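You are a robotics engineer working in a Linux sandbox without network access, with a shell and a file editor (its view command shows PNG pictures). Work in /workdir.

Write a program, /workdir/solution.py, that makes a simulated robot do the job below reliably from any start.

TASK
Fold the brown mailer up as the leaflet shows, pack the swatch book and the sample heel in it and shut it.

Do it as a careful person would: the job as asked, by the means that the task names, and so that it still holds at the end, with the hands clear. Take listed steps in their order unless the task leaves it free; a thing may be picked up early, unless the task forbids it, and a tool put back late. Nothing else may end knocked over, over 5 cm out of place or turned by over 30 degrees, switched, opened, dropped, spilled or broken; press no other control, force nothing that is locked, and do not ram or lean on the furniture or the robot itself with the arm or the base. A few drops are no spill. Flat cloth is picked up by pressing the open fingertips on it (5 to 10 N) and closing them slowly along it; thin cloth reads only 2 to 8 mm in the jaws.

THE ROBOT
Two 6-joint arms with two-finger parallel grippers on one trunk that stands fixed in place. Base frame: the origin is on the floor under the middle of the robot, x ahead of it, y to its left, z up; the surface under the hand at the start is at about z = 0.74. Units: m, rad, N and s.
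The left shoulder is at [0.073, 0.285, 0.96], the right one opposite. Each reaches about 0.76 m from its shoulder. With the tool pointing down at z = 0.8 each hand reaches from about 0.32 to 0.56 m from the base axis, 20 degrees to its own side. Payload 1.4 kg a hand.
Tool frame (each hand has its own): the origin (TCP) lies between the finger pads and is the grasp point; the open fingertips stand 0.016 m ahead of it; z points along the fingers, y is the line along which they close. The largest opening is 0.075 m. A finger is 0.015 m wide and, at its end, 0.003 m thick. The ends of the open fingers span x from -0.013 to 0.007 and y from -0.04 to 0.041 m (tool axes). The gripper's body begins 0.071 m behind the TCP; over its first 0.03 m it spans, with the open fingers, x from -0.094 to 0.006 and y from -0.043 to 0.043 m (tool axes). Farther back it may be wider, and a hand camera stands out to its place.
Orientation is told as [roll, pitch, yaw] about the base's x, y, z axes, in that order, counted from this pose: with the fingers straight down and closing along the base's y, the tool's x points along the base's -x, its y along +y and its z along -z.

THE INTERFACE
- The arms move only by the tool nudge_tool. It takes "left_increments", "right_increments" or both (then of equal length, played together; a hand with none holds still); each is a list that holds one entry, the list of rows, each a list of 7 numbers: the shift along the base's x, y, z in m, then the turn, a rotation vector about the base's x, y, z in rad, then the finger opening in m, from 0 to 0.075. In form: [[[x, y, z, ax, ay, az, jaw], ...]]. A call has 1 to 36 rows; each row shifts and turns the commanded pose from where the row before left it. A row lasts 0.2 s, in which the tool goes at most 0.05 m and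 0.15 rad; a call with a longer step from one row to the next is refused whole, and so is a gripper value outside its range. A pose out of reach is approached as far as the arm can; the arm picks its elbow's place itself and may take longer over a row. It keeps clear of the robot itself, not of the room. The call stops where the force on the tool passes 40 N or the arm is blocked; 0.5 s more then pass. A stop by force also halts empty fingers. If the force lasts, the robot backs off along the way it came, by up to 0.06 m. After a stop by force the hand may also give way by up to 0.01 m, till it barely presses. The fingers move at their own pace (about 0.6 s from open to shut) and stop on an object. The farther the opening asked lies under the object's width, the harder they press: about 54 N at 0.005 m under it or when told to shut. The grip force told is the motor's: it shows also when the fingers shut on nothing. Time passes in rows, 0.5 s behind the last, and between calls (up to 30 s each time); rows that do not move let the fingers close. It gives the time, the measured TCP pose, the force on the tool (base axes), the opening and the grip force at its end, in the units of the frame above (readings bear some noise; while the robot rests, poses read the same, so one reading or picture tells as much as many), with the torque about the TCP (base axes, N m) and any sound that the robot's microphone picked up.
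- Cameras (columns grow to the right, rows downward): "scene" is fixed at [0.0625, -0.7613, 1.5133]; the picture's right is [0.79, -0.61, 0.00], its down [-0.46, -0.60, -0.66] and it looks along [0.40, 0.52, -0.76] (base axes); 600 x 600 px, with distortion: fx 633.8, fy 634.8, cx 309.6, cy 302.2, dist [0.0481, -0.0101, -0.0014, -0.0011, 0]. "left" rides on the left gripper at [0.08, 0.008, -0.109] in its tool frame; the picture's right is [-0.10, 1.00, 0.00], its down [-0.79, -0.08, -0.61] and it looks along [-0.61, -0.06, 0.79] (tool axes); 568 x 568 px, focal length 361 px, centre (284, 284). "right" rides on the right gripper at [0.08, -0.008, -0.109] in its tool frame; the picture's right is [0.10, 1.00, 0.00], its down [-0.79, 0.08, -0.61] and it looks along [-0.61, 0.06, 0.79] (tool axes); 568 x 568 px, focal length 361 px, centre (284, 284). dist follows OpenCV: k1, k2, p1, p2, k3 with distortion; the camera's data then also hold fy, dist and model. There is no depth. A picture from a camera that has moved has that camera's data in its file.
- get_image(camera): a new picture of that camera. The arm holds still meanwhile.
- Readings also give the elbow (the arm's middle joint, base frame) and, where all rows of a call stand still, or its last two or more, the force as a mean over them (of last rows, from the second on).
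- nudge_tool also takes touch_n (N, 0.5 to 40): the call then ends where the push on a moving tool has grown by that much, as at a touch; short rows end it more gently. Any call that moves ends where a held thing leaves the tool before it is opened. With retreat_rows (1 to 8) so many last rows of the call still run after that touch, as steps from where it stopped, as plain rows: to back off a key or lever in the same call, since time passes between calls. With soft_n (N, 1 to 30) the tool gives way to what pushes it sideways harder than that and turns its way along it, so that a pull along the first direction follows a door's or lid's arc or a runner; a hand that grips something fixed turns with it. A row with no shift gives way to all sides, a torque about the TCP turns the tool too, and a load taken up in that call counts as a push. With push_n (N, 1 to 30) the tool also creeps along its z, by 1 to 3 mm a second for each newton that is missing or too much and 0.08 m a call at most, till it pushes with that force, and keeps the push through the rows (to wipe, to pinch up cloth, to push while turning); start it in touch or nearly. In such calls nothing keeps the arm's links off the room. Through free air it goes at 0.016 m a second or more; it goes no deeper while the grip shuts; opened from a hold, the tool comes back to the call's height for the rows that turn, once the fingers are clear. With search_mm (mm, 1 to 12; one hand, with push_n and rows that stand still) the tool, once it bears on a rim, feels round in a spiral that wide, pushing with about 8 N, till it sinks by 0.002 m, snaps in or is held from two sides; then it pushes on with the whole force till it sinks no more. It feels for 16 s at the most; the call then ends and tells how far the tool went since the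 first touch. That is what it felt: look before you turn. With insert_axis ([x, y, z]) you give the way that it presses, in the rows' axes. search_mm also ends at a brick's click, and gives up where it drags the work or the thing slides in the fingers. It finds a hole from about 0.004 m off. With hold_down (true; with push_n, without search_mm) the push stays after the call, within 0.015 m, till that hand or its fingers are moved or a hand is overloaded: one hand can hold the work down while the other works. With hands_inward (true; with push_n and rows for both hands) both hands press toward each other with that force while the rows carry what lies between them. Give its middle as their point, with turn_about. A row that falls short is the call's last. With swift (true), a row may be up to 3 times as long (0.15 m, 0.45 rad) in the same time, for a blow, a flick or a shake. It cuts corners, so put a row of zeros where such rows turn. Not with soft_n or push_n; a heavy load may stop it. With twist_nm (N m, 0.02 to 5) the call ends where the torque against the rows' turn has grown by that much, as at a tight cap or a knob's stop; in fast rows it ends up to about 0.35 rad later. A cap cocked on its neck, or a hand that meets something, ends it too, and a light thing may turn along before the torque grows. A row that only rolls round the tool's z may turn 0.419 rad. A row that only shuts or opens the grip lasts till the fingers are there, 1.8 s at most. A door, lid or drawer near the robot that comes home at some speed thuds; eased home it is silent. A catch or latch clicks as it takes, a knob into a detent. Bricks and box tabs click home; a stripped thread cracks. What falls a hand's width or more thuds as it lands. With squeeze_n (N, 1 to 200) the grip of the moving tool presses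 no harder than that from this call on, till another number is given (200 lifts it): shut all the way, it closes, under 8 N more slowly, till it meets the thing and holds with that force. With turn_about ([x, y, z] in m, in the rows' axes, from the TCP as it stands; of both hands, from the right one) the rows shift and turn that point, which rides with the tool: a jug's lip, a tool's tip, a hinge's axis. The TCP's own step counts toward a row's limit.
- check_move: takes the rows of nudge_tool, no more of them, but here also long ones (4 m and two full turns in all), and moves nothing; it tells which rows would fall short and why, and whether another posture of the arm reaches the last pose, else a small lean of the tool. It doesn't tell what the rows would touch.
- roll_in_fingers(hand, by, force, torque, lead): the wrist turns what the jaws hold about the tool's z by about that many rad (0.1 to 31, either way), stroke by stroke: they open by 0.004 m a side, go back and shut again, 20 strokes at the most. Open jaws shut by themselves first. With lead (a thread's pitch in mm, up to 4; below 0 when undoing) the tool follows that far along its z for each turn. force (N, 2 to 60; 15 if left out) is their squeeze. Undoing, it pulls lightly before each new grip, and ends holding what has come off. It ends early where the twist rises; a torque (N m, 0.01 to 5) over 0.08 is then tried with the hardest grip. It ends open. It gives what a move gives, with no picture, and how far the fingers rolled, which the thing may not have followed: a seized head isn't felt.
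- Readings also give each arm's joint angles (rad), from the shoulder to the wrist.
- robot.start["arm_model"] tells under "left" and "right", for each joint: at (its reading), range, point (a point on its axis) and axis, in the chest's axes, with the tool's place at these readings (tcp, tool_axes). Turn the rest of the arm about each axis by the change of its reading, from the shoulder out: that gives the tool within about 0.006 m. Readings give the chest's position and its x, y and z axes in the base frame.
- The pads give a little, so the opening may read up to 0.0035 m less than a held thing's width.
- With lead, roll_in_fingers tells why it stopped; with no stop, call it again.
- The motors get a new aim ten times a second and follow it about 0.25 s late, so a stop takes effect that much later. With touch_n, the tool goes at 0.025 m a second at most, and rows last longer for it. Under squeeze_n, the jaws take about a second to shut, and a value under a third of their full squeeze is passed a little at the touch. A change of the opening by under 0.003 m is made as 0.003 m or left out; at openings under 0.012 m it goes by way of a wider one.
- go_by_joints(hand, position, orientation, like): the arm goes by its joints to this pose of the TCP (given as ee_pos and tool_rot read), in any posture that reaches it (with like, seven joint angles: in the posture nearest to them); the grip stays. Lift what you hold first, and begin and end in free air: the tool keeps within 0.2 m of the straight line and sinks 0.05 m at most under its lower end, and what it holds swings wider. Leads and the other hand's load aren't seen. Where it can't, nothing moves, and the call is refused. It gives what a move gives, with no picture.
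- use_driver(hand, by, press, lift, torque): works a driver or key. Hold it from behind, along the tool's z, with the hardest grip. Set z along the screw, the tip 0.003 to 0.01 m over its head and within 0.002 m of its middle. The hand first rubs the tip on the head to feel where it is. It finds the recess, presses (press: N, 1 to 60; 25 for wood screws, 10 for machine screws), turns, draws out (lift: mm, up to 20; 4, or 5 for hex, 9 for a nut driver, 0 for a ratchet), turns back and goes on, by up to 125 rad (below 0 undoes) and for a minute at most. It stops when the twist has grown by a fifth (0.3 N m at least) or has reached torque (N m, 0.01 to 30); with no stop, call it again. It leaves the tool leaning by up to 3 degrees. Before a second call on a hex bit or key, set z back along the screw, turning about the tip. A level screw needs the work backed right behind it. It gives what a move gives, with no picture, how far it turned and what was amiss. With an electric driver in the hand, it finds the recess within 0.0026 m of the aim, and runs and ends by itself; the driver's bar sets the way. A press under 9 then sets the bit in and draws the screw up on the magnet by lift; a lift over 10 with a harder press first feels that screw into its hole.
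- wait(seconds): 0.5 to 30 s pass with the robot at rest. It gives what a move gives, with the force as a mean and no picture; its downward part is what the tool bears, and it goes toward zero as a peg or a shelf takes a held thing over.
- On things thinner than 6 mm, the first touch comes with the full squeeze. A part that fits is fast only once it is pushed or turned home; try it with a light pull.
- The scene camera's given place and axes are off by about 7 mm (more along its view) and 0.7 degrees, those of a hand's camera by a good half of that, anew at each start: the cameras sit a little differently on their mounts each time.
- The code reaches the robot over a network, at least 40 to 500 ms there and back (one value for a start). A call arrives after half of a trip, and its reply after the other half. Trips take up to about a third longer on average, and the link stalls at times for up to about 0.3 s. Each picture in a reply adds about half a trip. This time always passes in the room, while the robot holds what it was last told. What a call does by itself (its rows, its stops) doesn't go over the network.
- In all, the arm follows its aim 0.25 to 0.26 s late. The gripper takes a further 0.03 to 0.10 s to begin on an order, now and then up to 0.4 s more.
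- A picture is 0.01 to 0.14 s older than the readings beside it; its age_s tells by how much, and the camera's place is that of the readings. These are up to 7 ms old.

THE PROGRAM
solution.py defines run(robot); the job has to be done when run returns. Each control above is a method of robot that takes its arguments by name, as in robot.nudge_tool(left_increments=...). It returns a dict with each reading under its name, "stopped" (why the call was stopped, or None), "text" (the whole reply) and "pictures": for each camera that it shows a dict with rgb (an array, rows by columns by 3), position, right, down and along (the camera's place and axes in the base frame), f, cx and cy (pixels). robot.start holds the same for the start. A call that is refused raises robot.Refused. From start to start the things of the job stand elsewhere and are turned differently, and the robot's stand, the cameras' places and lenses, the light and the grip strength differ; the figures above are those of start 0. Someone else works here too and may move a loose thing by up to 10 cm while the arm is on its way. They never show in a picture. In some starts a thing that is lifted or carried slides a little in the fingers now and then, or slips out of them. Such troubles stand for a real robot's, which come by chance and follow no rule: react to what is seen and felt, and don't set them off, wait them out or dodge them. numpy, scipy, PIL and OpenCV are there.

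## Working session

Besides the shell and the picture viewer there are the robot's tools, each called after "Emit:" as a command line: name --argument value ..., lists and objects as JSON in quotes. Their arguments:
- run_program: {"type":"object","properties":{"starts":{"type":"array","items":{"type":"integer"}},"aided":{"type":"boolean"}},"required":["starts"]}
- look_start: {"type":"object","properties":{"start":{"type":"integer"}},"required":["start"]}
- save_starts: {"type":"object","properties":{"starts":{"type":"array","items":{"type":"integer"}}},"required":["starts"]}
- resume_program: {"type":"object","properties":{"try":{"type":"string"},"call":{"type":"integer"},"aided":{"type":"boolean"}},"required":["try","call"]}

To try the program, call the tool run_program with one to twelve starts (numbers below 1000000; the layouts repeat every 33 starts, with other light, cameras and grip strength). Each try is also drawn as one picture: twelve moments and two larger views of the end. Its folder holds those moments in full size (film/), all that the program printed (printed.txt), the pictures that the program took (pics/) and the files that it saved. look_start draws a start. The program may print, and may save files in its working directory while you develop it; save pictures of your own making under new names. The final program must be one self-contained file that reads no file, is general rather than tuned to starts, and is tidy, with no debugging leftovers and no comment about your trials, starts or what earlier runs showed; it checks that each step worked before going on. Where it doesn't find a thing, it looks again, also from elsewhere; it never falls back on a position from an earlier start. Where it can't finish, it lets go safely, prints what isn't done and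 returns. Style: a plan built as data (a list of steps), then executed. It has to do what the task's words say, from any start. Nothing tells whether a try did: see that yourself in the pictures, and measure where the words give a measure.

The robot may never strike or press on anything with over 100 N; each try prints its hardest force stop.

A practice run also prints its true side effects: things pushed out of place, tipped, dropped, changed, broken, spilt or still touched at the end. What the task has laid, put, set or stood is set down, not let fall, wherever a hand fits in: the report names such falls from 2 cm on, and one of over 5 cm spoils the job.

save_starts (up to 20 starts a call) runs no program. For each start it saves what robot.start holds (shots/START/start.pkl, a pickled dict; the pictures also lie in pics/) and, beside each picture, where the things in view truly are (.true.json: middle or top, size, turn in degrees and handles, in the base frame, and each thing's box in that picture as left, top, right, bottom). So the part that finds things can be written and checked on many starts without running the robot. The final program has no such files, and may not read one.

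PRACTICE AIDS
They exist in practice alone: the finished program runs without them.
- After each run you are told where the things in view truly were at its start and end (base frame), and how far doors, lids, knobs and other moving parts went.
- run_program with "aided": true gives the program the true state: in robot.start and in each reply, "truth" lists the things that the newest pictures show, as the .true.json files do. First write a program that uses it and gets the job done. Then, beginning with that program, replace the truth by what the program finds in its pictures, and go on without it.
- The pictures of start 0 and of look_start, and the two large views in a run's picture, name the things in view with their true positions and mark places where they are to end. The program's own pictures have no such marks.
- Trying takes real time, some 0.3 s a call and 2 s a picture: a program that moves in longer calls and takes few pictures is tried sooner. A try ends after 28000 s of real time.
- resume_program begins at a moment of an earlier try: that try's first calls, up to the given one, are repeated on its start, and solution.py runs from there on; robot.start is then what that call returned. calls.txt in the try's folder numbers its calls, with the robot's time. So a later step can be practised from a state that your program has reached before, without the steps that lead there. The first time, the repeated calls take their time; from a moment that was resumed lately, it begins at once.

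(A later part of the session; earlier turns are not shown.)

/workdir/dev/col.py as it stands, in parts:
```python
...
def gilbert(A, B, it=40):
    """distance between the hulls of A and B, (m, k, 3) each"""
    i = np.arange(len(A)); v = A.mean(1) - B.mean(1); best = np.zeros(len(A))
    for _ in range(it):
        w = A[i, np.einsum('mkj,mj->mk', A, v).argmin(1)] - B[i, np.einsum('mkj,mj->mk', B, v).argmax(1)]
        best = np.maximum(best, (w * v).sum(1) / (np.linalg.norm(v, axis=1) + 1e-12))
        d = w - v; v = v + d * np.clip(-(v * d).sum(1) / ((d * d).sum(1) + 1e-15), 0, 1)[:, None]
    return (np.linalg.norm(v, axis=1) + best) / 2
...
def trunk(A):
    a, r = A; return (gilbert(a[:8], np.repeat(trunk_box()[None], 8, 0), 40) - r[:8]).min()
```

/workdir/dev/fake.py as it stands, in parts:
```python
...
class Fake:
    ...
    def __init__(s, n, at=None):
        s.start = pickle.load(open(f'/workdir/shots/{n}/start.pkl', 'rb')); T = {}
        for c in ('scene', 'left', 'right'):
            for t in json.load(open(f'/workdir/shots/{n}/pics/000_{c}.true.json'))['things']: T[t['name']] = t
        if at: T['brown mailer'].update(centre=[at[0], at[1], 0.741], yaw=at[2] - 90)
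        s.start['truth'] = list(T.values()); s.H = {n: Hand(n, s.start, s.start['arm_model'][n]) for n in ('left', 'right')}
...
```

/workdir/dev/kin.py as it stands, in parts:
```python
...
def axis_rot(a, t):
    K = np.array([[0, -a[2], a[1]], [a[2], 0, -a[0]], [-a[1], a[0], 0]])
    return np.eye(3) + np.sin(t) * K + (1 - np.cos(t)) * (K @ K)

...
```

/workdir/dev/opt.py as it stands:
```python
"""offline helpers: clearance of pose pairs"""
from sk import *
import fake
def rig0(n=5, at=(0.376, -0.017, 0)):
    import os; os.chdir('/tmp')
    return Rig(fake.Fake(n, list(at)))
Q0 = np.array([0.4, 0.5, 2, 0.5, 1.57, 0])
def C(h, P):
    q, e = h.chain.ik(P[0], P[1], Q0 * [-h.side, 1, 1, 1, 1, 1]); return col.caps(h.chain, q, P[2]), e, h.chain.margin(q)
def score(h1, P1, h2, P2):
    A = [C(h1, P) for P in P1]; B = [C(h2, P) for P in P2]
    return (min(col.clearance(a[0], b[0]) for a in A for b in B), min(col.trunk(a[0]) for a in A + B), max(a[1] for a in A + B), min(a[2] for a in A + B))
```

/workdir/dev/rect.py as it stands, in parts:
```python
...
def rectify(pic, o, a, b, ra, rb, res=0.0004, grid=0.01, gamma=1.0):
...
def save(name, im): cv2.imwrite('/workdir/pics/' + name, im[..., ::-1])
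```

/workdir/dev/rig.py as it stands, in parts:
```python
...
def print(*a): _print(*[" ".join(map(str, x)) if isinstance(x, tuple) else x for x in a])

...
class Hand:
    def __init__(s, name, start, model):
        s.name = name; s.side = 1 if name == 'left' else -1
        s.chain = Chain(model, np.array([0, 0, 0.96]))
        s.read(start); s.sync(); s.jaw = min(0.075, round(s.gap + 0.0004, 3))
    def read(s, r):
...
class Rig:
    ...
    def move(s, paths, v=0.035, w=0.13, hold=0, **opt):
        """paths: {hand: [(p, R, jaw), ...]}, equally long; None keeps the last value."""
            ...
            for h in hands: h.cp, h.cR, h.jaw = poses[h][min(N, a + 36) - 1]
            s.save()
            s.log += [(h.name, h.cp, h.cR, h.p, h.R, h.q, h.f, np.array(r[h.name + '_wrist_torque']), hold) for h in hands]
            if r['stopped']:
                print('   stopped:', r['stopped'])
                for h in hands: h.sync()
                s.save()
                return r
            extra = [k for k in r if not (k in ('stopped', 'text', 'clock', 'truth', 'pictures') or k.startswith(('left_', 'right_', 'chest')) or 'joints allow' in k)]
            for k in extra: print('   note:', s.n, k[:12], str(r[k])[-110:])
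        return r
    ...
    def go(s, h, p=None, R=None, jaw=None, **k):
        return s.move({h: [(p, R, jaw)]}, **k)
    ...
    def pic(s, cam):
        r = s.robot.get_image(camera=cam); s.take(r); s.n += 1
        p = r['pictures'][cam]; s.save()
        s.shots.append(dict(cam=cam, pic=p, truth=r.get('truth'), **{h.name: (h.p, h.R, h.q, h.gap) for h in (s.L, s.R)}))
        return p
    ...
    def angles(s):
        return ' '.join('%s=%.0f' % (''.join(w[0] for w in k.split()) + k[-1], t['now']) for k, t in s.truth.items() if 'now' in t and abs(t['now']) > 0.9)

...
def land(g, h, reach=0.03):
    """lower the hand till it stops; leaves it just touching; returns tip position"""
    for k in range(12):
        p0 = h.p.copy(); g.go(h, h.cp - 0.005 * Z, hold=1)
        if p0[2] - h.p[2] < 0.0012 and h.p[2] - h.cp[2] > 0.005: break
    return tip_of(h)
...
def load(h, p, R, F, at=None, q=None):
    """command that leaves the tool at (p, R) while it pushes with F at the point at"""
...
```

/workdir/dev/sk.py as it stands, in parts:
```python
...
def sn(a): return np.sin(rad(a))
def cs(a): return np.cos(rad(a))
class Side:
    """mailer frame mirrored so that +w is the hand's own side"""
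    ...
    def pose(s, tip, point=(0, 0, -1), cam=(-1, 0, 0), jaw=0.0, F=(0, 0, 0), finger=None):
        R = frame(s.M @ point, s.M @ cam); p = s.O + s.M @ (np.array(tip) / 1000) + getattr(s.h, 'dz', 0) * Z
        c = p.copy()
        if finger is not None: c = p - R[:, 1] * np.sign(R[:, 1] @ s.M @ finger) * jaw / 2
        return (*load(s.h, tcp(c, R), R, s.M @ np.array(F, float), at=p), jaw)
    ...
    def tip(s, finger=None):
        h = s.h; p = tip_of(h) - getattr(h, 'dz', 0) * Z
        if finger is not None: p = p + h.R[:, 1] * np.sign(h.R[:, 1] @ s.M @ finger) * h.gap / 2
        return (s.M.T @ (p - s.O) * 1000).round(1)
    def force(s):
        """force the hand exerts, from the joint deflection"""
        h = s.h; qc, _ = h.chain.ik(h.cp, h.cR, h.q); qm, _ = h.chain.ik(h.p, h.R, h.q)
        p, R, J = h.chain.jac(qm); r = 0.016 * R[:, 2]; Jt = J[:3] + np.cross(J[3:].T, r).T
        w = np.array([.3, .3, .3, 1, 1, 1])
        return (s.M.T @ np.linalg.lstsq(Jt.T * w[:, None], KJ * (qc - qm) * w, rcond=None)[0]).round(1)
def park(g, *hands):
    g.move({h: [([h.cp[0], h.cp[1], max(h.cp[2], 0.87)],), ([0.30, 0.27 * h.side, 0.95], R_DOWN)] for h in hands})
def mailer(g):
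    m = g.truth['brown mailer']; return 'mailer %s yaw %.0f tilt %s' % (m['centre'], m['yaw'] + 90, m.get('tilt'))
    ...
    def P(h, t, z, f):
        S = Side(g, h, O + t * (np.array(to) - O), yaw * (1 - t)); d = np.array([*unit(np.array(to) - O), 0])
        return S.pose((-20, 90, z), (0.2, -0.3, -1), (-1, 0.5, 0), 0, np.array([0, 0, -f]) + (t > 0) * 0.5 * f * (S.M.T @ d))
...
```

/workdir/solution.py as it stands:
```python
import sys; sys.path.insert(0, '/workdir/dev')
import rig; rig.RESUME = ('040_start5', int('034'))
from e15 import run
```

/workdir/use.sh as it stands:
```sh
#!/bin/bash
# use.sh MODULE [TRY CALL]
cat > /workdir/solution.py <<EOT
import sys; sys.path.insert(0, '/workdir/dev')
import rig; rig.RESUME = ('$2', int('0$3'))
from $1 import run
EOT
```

```bash
cd /workdir
cat > dev/f1.py <<'EOF'
from sk import *
def ang(g, k): return g.truth[k]['now']
def hold(S, u, w, f, lean=(-0.2, -0.8), cam=(-1, 1, 0), pull=(0, 0), low=3):
    g, h = S.g, S.h; P = lambda z, F: S.pose((u, w, z), (*lean, -1), cam, 0, F)
    g.move({h: [P(90, (0, 0, 0)), P(25, (0, 0, 0))]})
    g.move({h: [P(low, (0, 0, 0)), P(low, (0, 0, -f / 2)), P(low, (*pull, -f))]}, v=0.012, hold=1)
    S.up = [P(low, (0, 0, -f / 2)), P(low, (0, 0, 0)), P(90, (0, 0, 0))]
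def unhold(S): S.g.move({S.h: S.up}, v=0.02)
def b2(g, top=42):
    L, R = g.L, g.R; l, r = Side(g, L), Side(g, R)
    def pad(th, f=0, up=0, rr=191, over=0):
        ga = max(0, th - 10) if th > 4 else 0
        if th: up = up + (f * sn(min(th, 10)) if th < 10 else 0)
        return r.pose((64 - rr * cs(th) - 3, 35, rr * sn(th) - over), (-0.08, -0.2, -1), (0, 1, 0), 0, (f * cs(ga), -0.1 * f, up - f * sn(ga)))
    def rep(tag): print(tag, r.tip(), r.force(), g.angles(), mailer(g)[7:], g.n)
    hold(l, 95, -5, 20, pull=(-3, 0))
    g.move({R: [pad(0, rr=215, over=-60), pad(0, rr=215, over=-12)]}, hold=1)
    land(g, R); R.dz = r.tip()[2] / 1000
    g.move({R: [pad(0, 0, -2, 215), pad(0, 0, -2, 191), pad(0, 11, -2)]}, v=0.005, hold=1); rep('slid')
    for a in (4, 10, 18, 28, top):
        g.move({R: [pad(a, 11 if a < 25 else 8, 0.5)]}, v=0.004, hold=1); rep(a)
    g.move({R: [pad(30, 4), pad(18, 2), pad(14, 0, 0, 215), pad(25, 0, 0, 225)]}, v=0.012, hold=1); rep('rel')
    unhold(l); park(g, L, R); g.pic('scene'); rep('free')
def run(robot):
    g = Rig(robot); b2(g)
EOF
./use.sh f1 026_start5 15
```

```text
(no output)
```

Emit:
resume_program --try "026_start5" --call 15 --aided true

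```text
start 5: the program ran to its end; ended at 71 s after 16 calls; force stops 0; side effects: none; picture: runs/042_start5/film.png
truly, at the start (base frame, m): brown mailer middle [0.395, -0.087, 0.741], turned -88.0 degrees; swatch book middle [0.324, 0.266, 0.748], turned 124.0 degrees; brown mailer inside top [0.399, -0.087, 0.743], turned -88.0 degrees; sample heel middle [0.369, -0.461, 0.748], turned 30.0 degrees; brown mailer left front ear middle [0.297, 0.039, 0.741], turned to -0.0 degrees (shut 90.0, open 0.0); brown mailer left wall top middle [0.39, 0.083, 0.741], turned to 0.0 degrees (shut 90.0, open 0.0); brown mailer left outer wall middle [0.391, 0.048, 0.741], turned to 0.0 degrees (shut 90.0, open 0.0); brown mailer left inner wall middle [0.389, 0.117, 0.741], turned to 0.0 degrees (shut 90.0, open 0.0); brown mailer right front ear middle [0.305, -0.218, 0.741], turned to -0.0 degrees (shut 90.0, open 0.0); brown mailer left back ear middle [0.485, 0.045, 0.741], turned to 0.0 degrees (shut 90.0, open 0.0); brown mailer right outer wall middle [0.4, -0.222, 0.741], turned to 0.0 degrees (shut 90.0, open 0.0); brown mailer right wall top middle [0.401, -0.257, 0.741], turned to 0.0 degrees (shut 90.0, open 0.0); brown mailer right inner wall middle [0.402, -0.291, 0.741], turned to 0.0 degrees (shut 90.0, open 0.0); brown mailer front wall middle [0.3, -0.09, 0.741], turned to 0.0 degrees (shut 90.0, open 0.0); brown mailer right back ear middle [0.494, -0.212, 0.741], turned to 0.0 degrees (shut 90.0, open 0.0); brown mailer back wall middle [0.491, -0.084, 0.741], turned to -0.0 degrees (shut 90.0, open 0.0)
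truly, at the end (base frame, m): brown mailer middle [0.376, -0.018, 0.742], turned -90.0 degrees; swatch book middle [0.335, 0.349, 0.748], turned 179.0 degrees; brown mailer inside top [0.38, -0.018, 0.743], turned -90.0 degrees; sample heel middle [0.369, -0.461, 0.748], turned 30.0 degrees; brown mailer right inner wall middle [0.376, -0.222, 0.742], turned to -0.0 degrees (shut 90.0, open 0.0); brown mailer right wall top middle [0.376, -0.187, 0.742], turned to -0.0 degrees (shut 90.0, open 0.0); brown mailer left inner wall middle [0.376, 0.187, 0.742], turned to 0.0 degrees (shut 90.0, open 0.0); brown mailer right front ear middle [0.281, -0.146, 0.743], turned to -0.1 degrees (shut 90.0, open 0.0); brown mailer right outer wall middle [0.376, -0.153, 0.742], turned to 0.1 degrees (shut 90.0, open 0.0); brown mailer left wall top middle [0.376, 0.152, 0.742], turned to 0.1 degrees (shut 90.0, open 0.0); brown mailer left front ear middle [0.282, 0.111, 0.743], turned to 0.0 degrees (shut 90.0, open 0.0); brown mailer left outer wall middle [0.376, 0.117, 0.742], turned to 0.1 degrees (shut 90.0, open 0.0); brown mailer right back ear middle [0.47, -0.146, 0.742], turned to 0.0 degrees (shut 90.0, open 0.0); brown mailer left back ear middle [0.47, 0.111, 0.742], turned to 0.1 degrees (shut 90.0, open 0.0); brown mailer front wall middle [0.28, -0.017, 0.743], turned to 0.1 degrees (shut 90.0, open 0.0); brown mailer right lid wing middle [0.566, -0.133, 0.743], turned to 0.0 degrees (shut 90.0, open 0.0)
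truly, parts that move: brown mailer left front ear turns from 90 (shut) to 0 (open) degrees: -0 at the start, -0 to -0 on the way, 0 at the end; brown mailer left wall top turns from 90 (shut) to 0 (open) degrees: 0 at the start, 0 to 0.1 on the way, 0.1 at the end; brown mailer left outer wall turns from 90 (shut) to 0 (open) degrees: 0 at the start, 0 to 1.5 on the way, 0.1 at the end; brown mailer left inner wall turns from 90 (shut) to 0 (open) degrees: 0 at the start, 0 to 0 on the way, 0 at the end; brown mailer right front ear turns from 90 (shut) to 0 (open) degrees: -0 at the start, -0.1 to -0 on the way, -0.1 at the end; brown mailer left back ear turns from 90 (shut) to 0 (open) degrees: 0 at the start, 0 to 0.1 on the way, 0.1 at the end; brown mailer right outer wall turns from 90 (shut) to 0 (open) degrees: 0 at the start, 0 to 1.4 on the way, 0.1 at the end; brown mailer right wall top turns from 90 (shut) to 0 (open) degrees: 0 at the start, 0 to 0 on the way, -0 at the end
slid [-131.4   40.6   -0.1] [11.  -1.9 -2.7]  [0.376, -0.017, 0.742] yaw 0 tilt 0 22
4 [-130.7   40.4   11.8] [11.  -1.8  1.6] fwl=2 bwl=3 [0.376, -0.017, 0.745] yaw 0 tilt 3 23
10 [-128.1   40.8   29.7] [10.7 -1.6  2.4] lowl=1 rowl=1 fwl=4 bwl=7 [0.377, -0.017, 0.75] yaw 0 tilt 7 24
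18 [-121.6   41.3   55.3] [10.6 -1.7  0.8] lowl=2 rowl=1 fwl=7 bwl=14 [0.378, -0.018, 0.758] yaw 0 tilt 14 25
28 [-64.1  20.   94.5] [0.7 0.1 0.6] bwl=1 [0.376, -0.018, 0.743] yaw 0 tilt 1 26
42 [-39.8  23.4 129. ] [ 0.   0.  -0.2] bwl=1 [0.376, -0.018, 0.743] yaw 0 tilt 1 27
rel [-142.5   36.9   93. ] [-0.2 -0.2  1.1] bwl=1 [0.376, -0.018, 0.743] yaw 0 tilt 1 28
free [-75.4 250.8 190.7] [-0.1  0.4 -0.2] bwl=1 [0.376, -0.018, 0.742] yaw 0 tilt 0 31
```

```bash
cd /workdir; sed -i 's/pad(0, 11, -2)/pad(0, 13, -2)/; s/pad(a, 11 if a < 25 else 8, 0.5)/pad(a, 13 if a < 35 else 11, 0.5)/; s/for a in (4, 10, 18, 28, top)/for a in (10, 18, 24, 32, top)/; s/hold(l, 95, -5, 20, pull=(-3, 0))/hold(l, 95, -5, 22, pull=(-4, 0))/' dev/f1.py
```

```text
(no output)
```

Emit:
resume_program --try "026_start5" --call 15 --aided true

```text
start 5: the program ran to its end; ended at 72 s after 16 calls; force stops 0; side effects: none; picture: runs/043_start5/film.png
truly, at the start (base frame, m): brown mailer middle [0.395, -0.087, 0.741], turned -88.0 degrees; swatch book middle [0.324, 0.266, 0.748], turned 124.0 degrees; brown mailer inside top [0.399, -0.087, 0.743], turned -88.0 degrees; sample heel middle [0.369, -0.461, 0.748], turned 30.0 degrees; brown mailer left front ear middle [0.297, 0.039, 0.741], turned to -0.0 degrees (shut 90.0, open 0.0); brown mailer left wall top middle [0.39, 0.083, 0.741], turned to 0.0 degrees (shut 90.0, open 0.0); brown mailer left outer wall middle [0.391, 0.048, 0.741], turned to 0.0 degrees (shut 90.0, open 0.0); brown mailer left inner wall middle [0.389, 0.117, 0.741], turned to 0.0 degrees (shut 90.0, open 0.0); brown mailer right front ear middle [0.305, -0.218, 0.741], turned to -0.0 degrees (shut 90.0, open 0.0); brown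 mailer left back ear middle [0.485, 0.045, 0.741], turned to 0.0 degrees (shut 90.0, open 0.0); brown mailer right outer wall middle [0.4, -0.222, 0.741], turned to 0.0 degrees (shut 90.0, open 0.0); brown mailer right wall top middle [0.401, -0.257, 0.741], turned to 0.0 degrees (shut 90.0, open 0.0); brown mailer right inner wall middle [0.402, -0.291, 0.741], turned to 0.0 degrees (shut 90.0, open 0.0); brown mailer front wall middle [0.3, -0.09, 0.741], turned to 0.0 degrees (shut 90.0, open 0.0); brown mailer right back ear middle [0.494, -0.212, 0.741], turned to 0.0 degrees (shut 90.0, open 0.0); brown mailer back wall middle [0.491, -0.084, 0.741], turned to -0.0 degrees (shut 90.0, open 0.0)
truly, at the end (base frame, m): brown mailer middle [0.376, -0.018, 0.745], turned -90.0 degrees; swatch book middle [0.335, 0.349, 0.748], turned 179.0 degrees; brown mailer inside top [0.38, -0.018, 0.746], turned -90.0 degrees; sample heel middle [0.369, -0.461, 0.748], turned 30.0 degrees; brown mailer right inner wall middle [0.377, -0.222, 0.747], turned to -0.0 degrees (shut 90.0, open 0.0); brown mailer right wall top middle [0.376, -0.188, 0.746], turned to -0.0 degrees (shut 90.0, open 0.0); brown mailer right front ear middle [0.282, -0.147, 0.751], turned to 0.0 degrees (shut 90.0, open 0.0); brown mailer left inner wall middle [0.375, 0.186, 0.747], turned to 0.0 degrees (shut 90.0, open 0.0); brown mailer right outer wall middle [0.376, -0.153, 0.746], turned to 0.8 degrees (shut 90.0, open 0.0); brown mailer left wall top middle [0.376, 0.152, 0.746], turned to 0.1 degrees (shut 90.0, open 0.0); brown mailer left front ear middle [0.281, 0.111, 0.751], turned to 0.0 degrees (shut 90.0, open 0.0); brown mailer left outer wall middle [0.376, 0.117, 0.746], turned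 to 0.8 degrees (shut 90.0, open 0.0); brown mailer right back ear middle [0.47, -0.146, 0.743], turned to 0.0 degrees (shut 90.0, open 0.0); brown mailer left back ear middle [0.47, 0.111, 0.743], turned to 0.1 degrees (shut 90.0, open 0.0); brown mailer front wall middle [0.281, -0.018, 0.751], turned to 0.1 degrees (shut 90.0, open 0.0); brown mailer right lid wing middle [0.567, -0.133, 0.746], turned to 0.0 degrees (shut 90.0, open 0.0)
truly, parts that move: brown mailer left front ear turns from 90 (shut) to 0 (open) degrees: -0 at the start, -0 to -0 on the way, 0 at the end; brown mailer left wall top turns from 90 (shut) to 0 (open) degrees: 0 at the start, 0 to 0.1 on the way, 0.1 at the end; brown mailer left outer wall turns from 90 (shut) to 0 (open) degrees: 0 at the start, 0 to 2.2 on the way, 0.8 at the end; brown mailer left inner wall turns from 90 (shut) to 0 (open) degrees: 0 at the start, 0 to 0 on the way, 0 at the end; brown mailer right front ear turns from 90 (shut) to 0 (open) degrees: -0 at the start, -0 to -0 on the way, 0 at the end; brown mailer left back ear turns from 90 (shut) to 0 (open) degrees: 0 at the start, 0 to 0.1 on the way, 0.1 at the end; brown mailer right outer wall turns from 90 (shut) to 0 (open) degrees: 0 at the start, 0 to 1.9 on the way, 0.8 at the end; brown mailer right wall top turns from 90 (shut) to 0 (open) degrees: 0 at the start, 0 to 0 on the way, -0 at the end
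   !! call 22 clear 0.019 trunk 0.005 {}
slid [-130.8   39.6    0.8] [13.  -2.1 -3.2]  [0.376, -0.017, 0.742] yaw 0 tilt 0 22
   !! call 23 clear 0.020 trunk 0.025 {}
10 [-126.4   39.9   31.5] [12.6 -1.8  1.3] lowl=1 rowl=1 fwl=5 bwl=8 [0.377, -0.018, 0.75] yaw 0 tilt 8 23
18 [-120.    40.4   56.3] [12.4 -1.9  0.1] lowl=2 rowl=2 fwl=8 bwl=14 [0.378, -0.018, 0.757] yaw 0 tilt 14 24
24 [-113.4   40.5   73.9] [12.1 -1.8 -0.7] lowl=2 rowl=2 fwl=8 bwl=20 [0.38, -0.018, 0.763] yaw 0 tilt 20 25
32 [-101.3   41.2   97. ] [11.7 -1.9 -2.5] lowl=2 rowl=2 fwl=8 bwl=28 [0.384, -0.018, 0.771] yaw 0 tilt 28 26
42 [-30.8  23.  128.5] [ 1.1 -0.2 -0.3] bwl=4 [0.376, -0.018, 0.746] yaw 0 tilt 4 27
rel [-143.7   36.9   91.8] [-0.1  0.   2. ] bwl=4 [0.376, -0.018, 0.746] yaw 0 tilt 4 28
free [-75.7 251.3 189.5] [-0.   0.3  0.5] bwl=5 [0.376, -0.018, 0.745] yaw 0 tilt 3 31
```

```bash
cd /workdir
cat > dev/f2.py <<'EOF'
from f1 import *
def side(S, u, w, z, slope, yaw=20, F=(0, 0, 0)):
    return S.pose((u, w, z), (sn(yaw) * cs(slope), -cs(yaw) * cs(slope), -sn(slope)), (-1, -0.3, 0), 0, F)
def b1(g):
    L, R = g.L, g.R; l, r = Side(g, L), Side(g, R)
    def rep(tag): print(tag, r.tip(), r.force(), g.angles(), mailer(g)[7:], g.n)
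    hold(l, -85, 30, 24, lean=(0, -0.55), cam=(-0.2, 1, 0))
    g.move({R: [side(r, 200, 185, 90, 40), side(r, 200, 175, 14, 35)]}, hold=1)
    land(g, R); R.dz += r.tip()[2] / 1000; rep('landed')
    g.move({R: [side(r, 200, 175, -1, 35), side(r, 212, 125, -1, 35)]}, v=0.008, hold=1); rep('under')
    def arc(c, rr=272): return side(r, -64 + rr * cs(c), 90, rr * sn(c), 12, 15, (-1.5 * sn(c), 0, 1.5 * cs(c)))
    g.move({R: [side(r, 212, 120, 25, 30), arc(12)]}, v=0.012, hold=1); rep('in')
    for c in (25, 40, 55, 66): g.move({R: [arc(c - 7), arc(c)]}, v=0.02, hold=1); rep(c)
    g.pic('scene')
    g.move({R: [arc(c) for c in (55, 45, 35, 25, 15)]}, v=0.025, hold=1); rep('down')
    return l, r
def run(robot):
    g = Rig(robot); b1(g)
EOF
cd dev; python3 fake.py f2 5 0.376 -0.017 0 | cut -c1-150; cd ..; ./use.sh f2 043_start5 31
```

```text
Traceback (most recent call last):
  File "/workdir/dev/fake.py", line 27, in <module>
    os.chdir('/tmp'); importlib.import_module(sys.argv[1]).run(Fake(int(sys.argv[2]), [float(x) for x in sys.argv[3:]]))
                      ~~~~~~~~~~~~~~~~~~~~~~~~~~~~~~~~~~~~~~~~^^^^^^^^^^^^^^^^^^^^^^^^^^^^^^^^^^^^^^^^^^^^^^^^^^^^^^^^^^
  File "/workdir/dev/f2.py", line 18, in run
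    g = Rig(robot); b1(g)
                    ~~^^^
  File "/workdir/dev/f2.py", line 9, in b1
    land(g, R); R.dz += r.tip()[2] / 1000; rep('landed')
                ^^^^
AttributeError: 'Hand' object has no attribute 'dz'
```

```bash
cd /workdir; sed -i "s/s.read(start); s.sync(); s.jaw/s.dz = 0; s.read(start); s.sync(); s.jaw/" dev/rig.py; cd dev; python3 fake.py f2 5 0.376 -0.017 0 | cut -c1-150; cd ..; ./use.sh f2 043_start5 31
```

```text
landed [200. 175.   0.] [ 0.7 -0.7 -1.2]  [0.376, -0.017, 0.741] yaw 0 tilt 0 7
under [212. 125.   0.] [ 0.1 -0.1 -0.2]  [0.376, -0.017, 0.741] yaw 0 tilt 0 8
in [202.   89.   64.9] [0. 0. 0.]  [0.376, -0.017, 0.741] yaw 0 tilt 0 9
25 [180.6  88.6 122.3] [0. 0. 0.]  [0.376, -0.017, 0.741] yaw 0 tilt 0 10
40 [140.8  88.3 180.7] [0. 0. 0.]  [0.376, -0.017, 0.741] yaw 0 tilt 0 11
55 [ 87.3  88.2 227.1] [0. 0. 0.]  [0.376, -0.017, 0.741] yaw 0 tilt 0 12
66 [ 41.4  88.3 251.5] [0. 0. 0.]  [0.376, -0.017, 0.741] yaw 0 tilt 0 13
down [198.2  88.9  78.5] [0. 0. 0.]  [0.376, -0.017, 0.741] yaw 0 tilt 0 15
```

Emit:
resume_program --try "043_start5" --call 31 --aided true

```text
start 5: the program ran to its end; ended at 100 s after 15 calls; force stops 0; side effects: mailer front is still touched; mailer right dust is still touched; picture: runs/044_start5/film.png
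truly, at the start (base frame, m): brown mailer middle [0.395, -0.087, 0.741], turned -88.0 degrees; swatch book middle [0.324, 0.266, 0.748], turned 124.0 degrees; brown mailer inside top [0.399, -0.087, 0.743], turned -88.0 degrees; sample heel middle [0.369, -0.461, 0.748], turned 30.0 degrees; brown mailer left front ear middle [0.297, 0.039, 0.741], turned to -0.0 degrees (shut 90.0, open 0.0); brown mailer left wall top middle [0.39, 0.083, 0.741], turned to 0.0 degrees (shut 90.0, open 0.0); brown mailer left outer wall middle [0.391, 0.048, 0.741], turned to 0.0 degrees (shut 90.0, open 0.0); brown mailer left inner wall middle [0.389, 0.117, 0.741], turned to 0.0 degrees (shut 90.0, open 0.0); brown mailer right front ear middle [0.305, -0.218, 0.741], turned to -0.0 degrees (shut 90.0, open 0.0); brown mailer left back ear middle [0.485, 0.045, 0.741], turned to 0.0 degrees (shut 90.0, open 0.0); brown mailer right outer wall middle [0.4, -0.222, 0.741], turned to 0.0 degrees (shut 90.0, open 0.0); brown mailer right wall top middle [0.401, -0.257, 0.741], turned to 0.0 degrees (shut 90.0, open 0.0); brown mailer right inner wall middle [0.402, -0.291, 0.741], turned to 0.0 degrees (shut 90.0, open 0.0); brown mailer front wall middle [0.3, -0.09, 0.741], turned to 0.0 degrees (shut 90.0, open 0.0); brown mailer right back ear middle [0.494, -0.212, 0.741], turned to 0.0 degrees (shut 90.0, open 0.0); brown mailer back wall middle [0.491, -0.084, 0.741], turned to -0.0 degrees (shut 90.0, open 0.0)
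truly, at the end (base frame, m): brown mailer middle [0.38, -0.011, 0.757], turned -86.0 degrees; swatch book middle [0.335, 0.349, 0.748], turned 179.0 degrees; brown mailer inside top [0.384, -0.01, 0.76], turned -86.0 degrees; sample heel middle [0.369, -0.461, 0.748], turned 30.0 degrees; brown mailer right lid wing middle [0.563, -0.112, 0.831], turned to 7.3 degrees (shut 90.0, open 0.0); brown mailer front wall middle [0.287, -0.018, 0.741], turned to 14.4 degrees (shut 90.0, open 0.0); brown mailer left front ear middle [0.278, 0.11, 0.742], turned to 0.1 degrees (shut 90.0, open 0.0); brown mailer right back ear middle [0.479, -0.132, 0.786], turned to 0.0 degrees (shut 90.0, open 0.0); brown mailer left outer wall middle [0.369, 0.124, 0.759], turned to 3.1 degrees (shut 90.0, open 0.0); brown mailer lid middle [0.554, 0.003, 0.828], turned to 0.9 degrees (shut 90.0, open 0.0); brown mailer left wall top middle [0.366, 0.159, 0.761], turned to 0.1 degrees (shut 90.0, open 0.0); brown mailer tuck flap middle [0.635, 0.009, 0.868], turned to -0.0 degrees (shut 90.0, open 0.0); brown mailer back wall middle [0.47, -0.004, 0.787], turned to 11.0 degrees (shut 90.0, open 0.0); brown mailer left inner wall middle [0.363, 0.193, 0.763], turned to 0.0 degrees (shut 90.0, open 0.0); brown mailer right front ear middle [0.298, -0.146, 0.742], turned to 0.0 degrees (shut 90.0, open 0.0); brown mailer left back ear middle [0.459, 0.125, 0.786], turned to 0.1 degrees (shut 90.0, open 0.0)
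truly, parts that move: brown mailer left front ear turns from 90 (shut) to 0 (open) degrees: -0 at the start, -0.3 to 0.1 on the way, 0.1 at the end; brown mailer left wall top turns from 90 (shut) to 0 (open) degrees: 0 at the start, 0 to 0.1 on the way, 0.1 at the end; brown mailer left outer wall turns from 90 (shut) to 0 (open) degrees: 0 at the start, 0 to 5.7 on the way, 3.1 at the end; brown mailer left inner wall turns from 90 (shut) to 0 (open) degrees: 0 at the start, 0 to 0 on the way, 0 at the end; brown mailer right front ear turns from 90 (shut) to 0 (open) degrees: -0 at the start, -0 to -0 on the way, 0 at the end; brown mailer left back ear turns from 90 (shut) to 0 (open) degrees: 0 at the start, 0 to 0.1 on the way, 0.1 at the end; brown mailer right outer wall turns from 90 (shut) to 0 (open) degrees: 0 at the start, 0 to 1.9 on the way, 0.8 at the end; brown mailer right wall top turns from 90 (shut) to 0 (open) degrees: 0 at the start, 0 to 0 on the way, -0 at the end
landed [201.9 174.8  -0. ] [ 0.7 -0.7 -1.5] bwl=6 [0.376, -0.018, 0.742] yaw 0 tilt 0 38
under [211.8 134.1   1.4] [ 1.8 -3.2 -1.7] bwl=6 [0.376, -0.018, 0.742] yaw 0 tilt 0 39
in [210.9 103.5  63.6] [-0.8 -3.8  0.1] lowl=1 fwl=5 bwl=16 rlwg=7 ld=2 [0.381, -0.011, 0.747] yaw 4 tilt 5 40
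25 [186.1 100.3 109.6] [-0.3 -3.3  1.9] lowl=2 fwl=13 bwl=21 rlwg=12 ld=3 [0.38, -0.011, 0.756] yaw 4 tilt 13 41
40 [148.5  99.5 169.6] [-0.6 -3.5  1.7] lowl=4 fwl=27 bwl=23 rlwg=13 ld=4 [0.374, -0.011, 0.771] yaw 4 tilt 27 42
55 [ 95.3  94.7 220.7] [-1.1 -2.2  1.1] lowl=6 fwl=43 bwl=24 rlwg=11 ld=5 [0.364, -0.012, 0.786] yaw 4 tilt 43 43
66 [ 48.8  93.4 242.6] [-1.1 -1.9  1.7] lowl=6 fwl=52 bwl=25 rlwg=20 ld=5 [0.357, -0.013, 0.792] yaw 4 tilt 52 44
down [199.7  89.5  78.3] [-0.4  0.   0.1] lowl=3 fwl=14 bwl=11 rlwg=7 [0.38, -0.011, 0.757] yaw 4 tilt 14 46
```

```bash
cd /workdir
cat > dev/blank.py <<'EOF'
"""articulated blank (mm, mailer frame u,v,z) and the real gripper's hull"""
from kin import *
import col
def mirror(P): return P + [(u, -v) for u, v in P[::-1]]
# name: parent, hinge point, hinge axis (positive = fold up), outline
PANELS = {'base': (None, (0, 0), (1, 0), mirror([(-64, 103.5), (64, 103.5)])),
          'front': ('base', (-64, 0), (0, 1), mirror([(-127, 99), (-64, 99)])),
          'back': ('base', (64, 0), (0, -1), mirror([(64, 99), (127, 99)])),
          'lid': ('back', (127, 0), (0, -1), mirror([(127, 92), (251, 92)])),
          'flap': ('lid', (251, 0), (0, -1), mirror([(251, 88), (292, 88), (303, 83), (308, 71)]))}
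for n, s in (('L', 1), ('R', -1)):
    f = lambda P, k=1: [(k * u, s * v) for u, v in P]
    ear = [(67.5, 99), (125, 99), (123, 133), (110, 157), (71, 157), (67.5, 153.5)]
    PANELS.update({'fear' + n: ('front', (0, s * 99), (s, 0), f(ear, -1)), 'bear' + n: ('back', (0, s * 99), (s, 0), f(ear)),
                   'outer' + n: ('base', (0, s * 103.5), (s, 0), f([(-65.5, 103.5), (65.5, 103.5), (65.5, 166.5), (-65.5, 166.5)])),
                   'top' + n: ('outer' + n, (0, s * 166.5), (s, 0), f([(-62, 166.5), (62, 166.5), (62, 173), (-62, 173)])),
                   'inner' + n: ('top' + n, (0, s * 173), (s, 0), f([(-62, 173), (62, 173), (60, 233), (-60, 233)])),
                   'wing' + n: ('lid', (0, s * 92), (s, 0), f([(130, 92), (244, 92), (224, 145), (180, 145), (162.5, 134), (145, 121), (134.5, 106)]))})
def frames(A):
    T = {}
    for n, (par, p, ax, _) in PANELS.items():
        if par is None: T[n] = (np.eye(3), np.zeros(3)); continue
        R = axis_rot(np.array([*ax, 0.]), np.radians(A.get(n, A.get(n[:-1], 0)))); p = np.array([*p, 1.5]); Rp, tp = T[par]
        T[n] = (Rp @ R, Rp @ (p - R @ p) + tp)
    return T
def polys(A):
    T = frames(A); return {n: np.array([(*q, 1.5) for q in v[3]]) @ T[n][0].T + T[n][1] for n, v in PANELS.items()}
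def gripper(jaw):
    j = jaw / 2; P = {}
    prof = [(16, -4, 3), (-4, -15, 7), (-24, -28, 15), (-39, -40, 22), (-52, -60, 28), (-71, -94, 28)]
    for g, n in ((1, '+'), (-1, '-')):
        for k, (a, b) in enumerate(((0, 2), (2, 4), (4, 5))):
            P['f%s%d' % (n, k)] = [(x, g * (j + y), z) for z, xa, yb in (prof[a], prof[b]) for x in (xa, 7) for y in (0, yb)]
    P['body'] = [(x, y, z) for x in (-94, 6) for y in (-43, 43) for z in (-71, -101)]
    P['motor'] = [(-44 + x, y, z) for x in (-32, 32) for y in (-32, 32) for z in (-101, -210)]
    P['cam'] = [(80 + x, y, -118 + z) for x in (-24, 24) for y in (-24, 24) for z in (-22, 22)]
    P['arm'] = [(x, y, z) for x in (0, 70) for y in (-15, 15) for z in (-105, -135)]
    return {k: np.array(v, float) for k, v in P.items()}
def gaps(S, pose, A, limit=15, skip=()):
    """distances (mm) under limit between gripper parts at an unloaded pose and panels / table"""
    p, R, jaw = pose; M = S.M @ np.diag([1, S.h.side, 1]); Rm = M.T @ R; pm = M.T @ (p - S.O) * 1000
    G = {k: v @ Rm.T + pm for k, v in gripper(jaw * 1000).items()}; B = polys(A)
    pairs = [(a, b) for a in G for b in B if b not in skip]; pad = lambda v: v[np.arange(8) % len(v)]
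    d = col.gilbert(np.array([G[a] for a, b in pairs]), np.array([pad(B[b]) for a, b in pairs]), 80) - 1.5
    out = {}
    for (a, b), x in zip(pairs, d):
        k = (a[:2] if a[0] == 'f' else a) + ':' + b
        if x < min(limit, out.get(k, 99)): out[k] = round(x)
    for a in ('body', 'motor', 'cam'):
        if G[a][:, 2].min() < limit: out[a + ':table'] = round(G[a][:, 2].min())
    return out
EOF
cat > dev/t14.py <<'EOF'
from opt import *
from blank import *
import itertools
g=rig0(); L,R=g.L,g.R; l,r=Side(g,L),Side(g,R); L.q=Q0*[-1,1,1,1,1,1]; R.q=Q0.copy()
res=[]
for (u,w),pu,pw,cam in itertools.product(((-25,75),(-10,70),(-30,85)),(0,0.25,0.5),(-0.6,-0.9,-1.3),((0,1,0),(-0.5,1,0),(-1,1,0),(-1,0.3,0),(0.6,1,0))):
    P=l.pose((u,w,3),(pu,pw,-1),cam); c=C(L,P); c2=C(L,l.pose((u,w,3),(pu,pw,-1),cam,0,(0,0,-22)))
    tr=min(col.trunk(c[0]),col.trunk(c2[0]))
    if tr<0.005 or c[1]>1e-3 or c2[1]>1e-3: continue
    if gaps(l,P,dict(front=20),6,('base','outerL')): continue
    for th in range(90,170,5):
        G=gaps(l,P,dict(back=th,lid=6),5,('base','outerL','front','fearL','topL','innerL'))
        if G: break
    res.append((th,round(tr,3),u,w,pu,pw,cam,G))
res.sort(key=lambda x:-x[0])
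for x in res[:14]: print(str(x))
EOF
cd dev; python3 t14.py 2>&1 | grep -v IK | sed 's/np.float64//g'
```

```text
(110, (0.005), -25, 75, 0, -0.6, (0.6, 1, 0), {'body:wingL': 2, 'motor:wingL': 3})
(110, (0.007), -10, 70, 0.25, -0.6, (0, 1, 0), {'body:lid': 1, 'body:wingL': 4, 'motor:flap': 2})
(105, (0.019), -25, 75, 0, -0.6, (0, 1, 0), {'body:lid': -1, 'body:wingL': 2, 'motor:lid': -1, 'motor:flap': 2, 'motor:wingL': 0})
(105, (0.013), -25, 75, 0, -0.9, (0, 1, 0), {'body:lid': -1, 'body:wingL': 0, 'motor:wingL': 1})
(105, (0.005), -25, 75, 0.5, -1.3, (-1, 0.3, 0), {'f-:wingL': -1, 'body:wingL': -1})
(105, (0.008), -10, 70, 0, -0.6, (0.6, 1, 0), {'body:wingL': 0, 'motor:wingL': 1})
(105, (0.007), -10, 70, 0, -0.9, (0.6, 1, 0), {'body:wingL': 3})
(105, (0.015), -30, 85, 0, -0.6, (0, 1, 0), {'body:lid': 0, 'motor:lid': 5, 'motor:wingL': 4})
(105, (0.011), -30, 85, 0, -0.9, (0, 1, 0), {'body:lid': 0, 'body:wingL': -1})
(100, (0.007), -25, 75, 0.25, -0.9, (-0.5, 1, 0), {'body:lid': 0, 'body:wingL': 0})
(100, (0.032), -10, 70, 0, -0.6, (0, 1, 0), {'body:lid': -1, 'body:wingL': 1, 'motor:lid': -1, 'motor:flap': 1, 'motor:wingL': 0})
(100, (0.022), -10, 70, 0, -0.9, (0, 1, 0), {'body:lid': -1, 'body:wingL': 0, 'motor:wingL': 1})
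(100, (0.006), -30, 85, 0.25, -0.9, (-0.5, 1, 0), {'body:wingL': 2})
(100, (0.006), -30, 85, 0.25, -1.3, (-1, 0.3, 0), {'f-:wingL': -1, 'body:wingL': -1})
```

```bash
cd /workdir; cat > dev/f3.py <<'EOF'
from f2 import *
def side(S, u, w, z, slope, yaw=20, F=(0, 0, 0), up=0.3):
    return S.pose((u, w, z), (sn(yaw) * cs(slope), -cs(yaw) * cs(slope), -sn(slope)), (-1, -up * sn(slope), up * cs(slope)), 0, F)
def back(g):
    L, R = g.L, g.R; l, r = Side(g, L), Side(g, R)
    def rep(tag): print(tag, r.tip(), r.force(), g.angles(), mailer(g)[7:], g.n)
    def arc(t, rr, f, sl=10, up=0.1, fr=0.0, w=80):
        return side(r, 64 + rr * cs(t) + 6 * sn(t), w, rr * sn(t) - 6 * cs(t), sl, 12, (-f * sn(t) - fr * cs(t), 0, f * cs(t) - fr * sn(t)), up)
    g.go(R, *arc(24, 140, 0, 14))
    g.move({L: [(L.p + 0.002 * Z, L.R), (L.p + 0.09 * Z,)]}, v=0.02)
    hold(l, 0, 62, 22, lean=(0, -0.6), cam=(0, 1, 0)); rep('held')
    for t in (35, 60, 88): g.move({R: [arc(t - 12, 140, 3), arc(t, 140, 3)]}, v=0.02, hold=1); rep(t)
    g.move({R: [arc(t, 140, 0) for t in (70, 55, 42)]}, v=0.025, hold=1); rep('relax')
    unhold(l); hold(l, 0, 175, 18, lean=(0, -0.6), cam=(0, 1, 0)); rep('held')
    for t, rr in ((70, 130), (95, 118), (120, 100), (140, 85), (160, 75)):
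        g.move({R: [arc(t - 11, rr + 6, 2.5, 10 + max(0, t - 90) * .3, max(.1, (t - 90) / 80), 1), arc(t, rr, 3, 10 + max(0, t - 80) * .3, max(.1, (t - 80) / 80), 1)]}, v=0.015, hold=1); rep(t)
    g.pic('scene')
    g.move({R: [arc(t, 110, 0, 20, max(.1, (t - 80) / 80)) for t in (140, 120, 100, 80, 62)] + [arc(62, 110, 0, 20, w=200)]}, v=0.02, hold=1); rep('relax')
    unhold(l); park(g, L, R); rep('free'); g.pic('scene')
def run(robot):
    g = Rig(robot); back(g)
EOF
cd dev; python3 fake.py f3 5 0.376 -0.017 0 | cut -c1-150 | grep '!!\|IK'; cd ..; ./use.sh f3 044_start5 46
```

```text
   !! call 2 clear 0.161 trunk 0.052 {'left': (np.float64(0.0617), 5, array([0.63, 0.52, 0.89, 1.54, 1.57, 0.63]))}
   !! call 3 clear 0.069 trunk 0.049 {'left': (np.float64(0.0134), 0, array([0.63, 0.46, 1.05, 1.54, 1.56, 0.52]))}
```

Emit:
resume_program --try "044_start5" --call 46 --aided true

```text
start 5: the program ran to its end; ended at 143 s after 21 calls; force stops 0; side effects: none; picture: runs/045_start5/film.png
truly, at the start (base frame, m): brown mailer middle [0.395, -0.087, 0.741], turned -88.0 degrees; swatch book middle [0.324, 0.266, 0.748], turned 124.0 degrees; brown mailer inside top [0.399, -0.087, 0.743], turned -88.0 degrees; sample heel middle [0.369, -0.461, 0.748], turned 30.0 degrees; brown mailer left front ear middle [0.297, 0.039, 0.741], turned to -0.0 degrees (shut 90.0, open 0.0); brown mailer left wall top middle [0.39, 0.083, 0.741], turned to 0.0 degrees (shut 90.0, open 0.0); brown mailer left outer wall middle [0.391, 0.048, 0.741], turned to 0.0 degrees (shut 90.0, open 0.0); brown mailer left inner wall middle [0.389, 0.117, 0.741], turned to 0.0 degrees (shut 90.0, open 0.0); brown mailer right front ear middle [0.305, -0.218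, 0.741], turned to -0.0 degrees (shut 90.0, open 0.0); brown mailer left back ear middle [0.485, 0.045, 0.741], turned to 0.0 degrees (shut 90.0, open 0.0); brown mailer right outer wall middle [0.4, -0.222, 0.741], turned to 0.0 degrees (shut 90.0, open 0.0); brown mailer right wall top middle [0.401, -0.257, 0.741], turned to 0.0 degrees (shut 90.0, open 0.0); brown mailer right inner wall middle [0.402, -0.291, 0.741], turned to 0.0 degrees (shut 90.0, open 0.0); brown mailer front wall middle [0.3, -0.09, 0.741], turned to 0.0 degrees (shut 90.0, open 0.0); brown mailer right back ear middle [0.494, -0.212, 0.741], turned to 0.0 degrees (shut 90.0, open 0.0); brown mailer back wall middle [0.491, -0.084, 0.741], turned to -0.0 degrees (shut 90.0, open 0.0)
truly, at the end (base frame, m): brown mailer middle [0.336, -0.001, 0.742], turned -99.0 degrees; swatch book middle [0.335, 0.349, 0.748], turned 179.0 degrees; brown mailer inside top [0.34, -0.002, 0.743], turned -99.0 degrees; sample heel middle [0.369, -0.461, 0.748], turned 30.0 degrees; brown mailer right inner wall middle [0.303, -0.202, 0.743], turned to 0.5 degrees (shut 90.0, open 0.0); brown mailer right wall top middle [0.308, -0.169, 0.742], turned to 0.6 degrees (shut 90.0, open 0.0); brown mailer left inner wall middle [0.369, 0.2, 0.742], turned to 0.4 degrees (shut 90.0, open 0.0); brown mailer right lid wing middle [0.466, -0.139, 0.834], turned to 9.4 degrees (shut 90.0, open 0.0); brown mailer left front ear middle [0.265, 0.141, 0.751], turned to 1.2 degrees (shut 90.0, open 0.0); brown mailer left wall top middle [0.363, 0.167, 0.742], turned to -0.3 degrees (shut 90.0, open 0.0); brown mailer right back ear middle [0.399, -0.142, 0.763], turned to 0.1 degrees (shut 90.0, open 0.0); brown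 mailer right outer wall middle [0.314, -0.134, 0.742], turned to 0.6 degrees (shut 90.0, open 0.0); brown mailer left outer wall middle [0.358, 0.132, 0.742], turned to 0.0 degrees (shut 90.0, open 0.0); brown mailer right front ear middle [0.223, -0.113, 0.751], turned to -0.0 degrees (shut 90.0, open 0.0); brown mailer left back ear middle [0.44, 0.112, 0.764], turned to 1.2 degrees (shut 90.0, open 0.0); brown mailer left lid wing middle [0.506, 0.088, 0.831], turned to -1.4 degrees (shut 90.0, open 0.0)
truly, parts that move: brown mailer left front ear turns from 90 (shut) to 0 (open) degrees: -0 at the start, -0.3 to 1.3 on the way, 1.2 at the end; brown mailer left wall top turns from 90 (shut) to 0 (open) degrees: 0 at the start, -0.3 to 0.1 on the way, -0.3 at the end; brown mailer left outer wall turns from 90 (shut) to 0 (open) degrees: 0 at the start, -0.1 to 5.7 on the way, 0 at the end; brown mailer left inner wall turns from 90 (shut) to 0 (open) degrees: 0 at the start, 0 to 0.4 on the way, 0.4 at the end; brown mailer right front ear turns from 90 (shut) to 0 (open) degrees: -0 at the start, -0 to -0 on the way, -0 at the end; brown mailer left back ear turns from 90 (shut) to 0 (open) degrees: 0 at the start, 0 to 1.4 on the way, 1.2 at the end; brown mailer right outer wall turns from 90 (shut) to 0 (open) degrees: 0 at the start, 0 to 0.8 on the way, 0.6 at the end; brown mailer right wall top turns from 90 (shut) to 0 (open) degrees: 0 at the start, 0 to 0.6 on the way, 0.6 at the end
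held [195.7  81.1  52.2] [-0.2 -0.2 -0. ] lfer=1 lber=1 fwl=18 bwl=27 rlwg=20 ld=5 [0.382, -0.008, 0.741] yaw 5 tilt 0 50
35 [178.9  78.6  75.5] [-0.8  0.1  2.2] lfer=1 lber=1 fwl=18 bwl=32 rlwg=22 ld=8 [0.382, -0.008, 0.741] yaw 5 tilt 0 51
60 [133.8  78.7 113.2] [-1.1 -0.1  2.2] lfer=1 lber=1 fwl=18 bwl=55 rlwg=22 ld=8 [0.382, -0.008, 0.741] yaw 5 tilt 0 52
88 [ 80.2  82.1 131.4] [-4.3 -0.   1.6] lfer=1 lber=1 fwl=18 bwl=79 rlwg=14 ld=4 [0.377, -0.008, 0.741] yaw 3 tilt 0 53
relax [175.2  82.3  90.3] [-0.8 -0.4 -0.1] lfer=1 lber=1 fwl=18 bwl=44 rlwg=12 ld=2 [0.377, -0.008, 0.741] yaw 3 tilt 0 54
held [175.2  82.2  90.6] [-0.8 -0.3 -0.2] lfer=1 lber=1 fwl=18 bwl=40 rlwg=10 ld=2 [0.369, -0.004, 0.742] yaw 1 tilt 0 57
70 [107.   79.1 117.6] [-1.  -0.6  0.4] lfer=1 lber=1 fwl=18 bwl=62 rlwg=16 ld=4 [0.369, -0.004, 0.742] yaw 1 tilt 0 58
95 [ 55.3  80.5 117.1] [-1.4 -1.1 -1.3] lfer=1 lber=1 fwl=18 bwl=84 rlwg=11 ld=5 [0.369, -0.004, 0.741] yaw 1 tilt 0 59
120 [24.  84.1 85.5] [-2.7 -1.5 -1.8] lfer=1 lber=1 fwl=18 bwl=100 rlwg=11 ld=2 llwg=-7 [0.363, -0.004, 0.742] yaw -1 tilt 0 60
140 [15.  85.8 58.6] [-3.2 -1.7 -2.8] lfer=1 lber=1 fwl=18 bwl=101 rlwg=9 ld=-2 llwg=-4 [0.353, -0.003, 0.741] yaw -4 tilt 0 61
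160 [17.  84.8 50.4] [-2.  -4.1 -8.1] lfer=1 lber=1 fwl=18 bwl=101 rlwg=9 ld=-3 llwg=-5 [0.353, -0.003, 0.742] yaw -4 tilt 0 62
relax [121.6 199.   94.5] [-0.8  0.5  0.4] lfer=1 lber=1 fwl=18 bwl=46 rlwg=9 llwg=-1 [0.336, -0.001, 0.742] yaw -9 tilt 0 64
free [-95.2 253.  187.3] [-0.3 -0.   0.4] lfer=1 lber=1 fwl=18 bwl=46 rlwg=9 llwg=-1 [0.336, -0.001, 0.742] yaw -9 tilt 0 66
```

```bash
cd /workdir
cat > dev/t15.py <<'EOF'
from rect import *
import blank, sys
ims=[]
for n in range(33):
    st=pickle.load(open(f'/workdir/shots/{n}/start.pkl','rb')); pic=st['pictures']['scene']
    res=0.0036
    im=rectify(pic,np.array([0,0,0.74]),np.array([0,-1.,0]),np.array([-1.,0,0]),(-0.45,0.45),(-0.92,-0.1),res=res,grid=0)
    px=lambda x,y:(int((-y+0.45)/res),int((0.92-x)/res))
    for k,P in blank.polys({}).items():
        cv2.polylines(im,[np.array([px(0.376+p[0]/1000,p[1]/1000) for p in P])],True,(255,0,0),1)
    cv2.putText(im,str(n),(3,14),0,0.5,(255,255,0),2)
    ims.append(im)
ims+=[ims[0]*0]*2
save('m.png',np.vstack([np.hstack(ims[i:i+7]) for i in range(0,35,7)]))
print([t['name'] for t in json.load(open('/workdir/shots/23/pics/000_scene.true.json'))['things'] if 'mailer' not in t['name']])
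EOF
cd dev; python3 t15.py
```

```text
['swatch book', 'sample heel']
```

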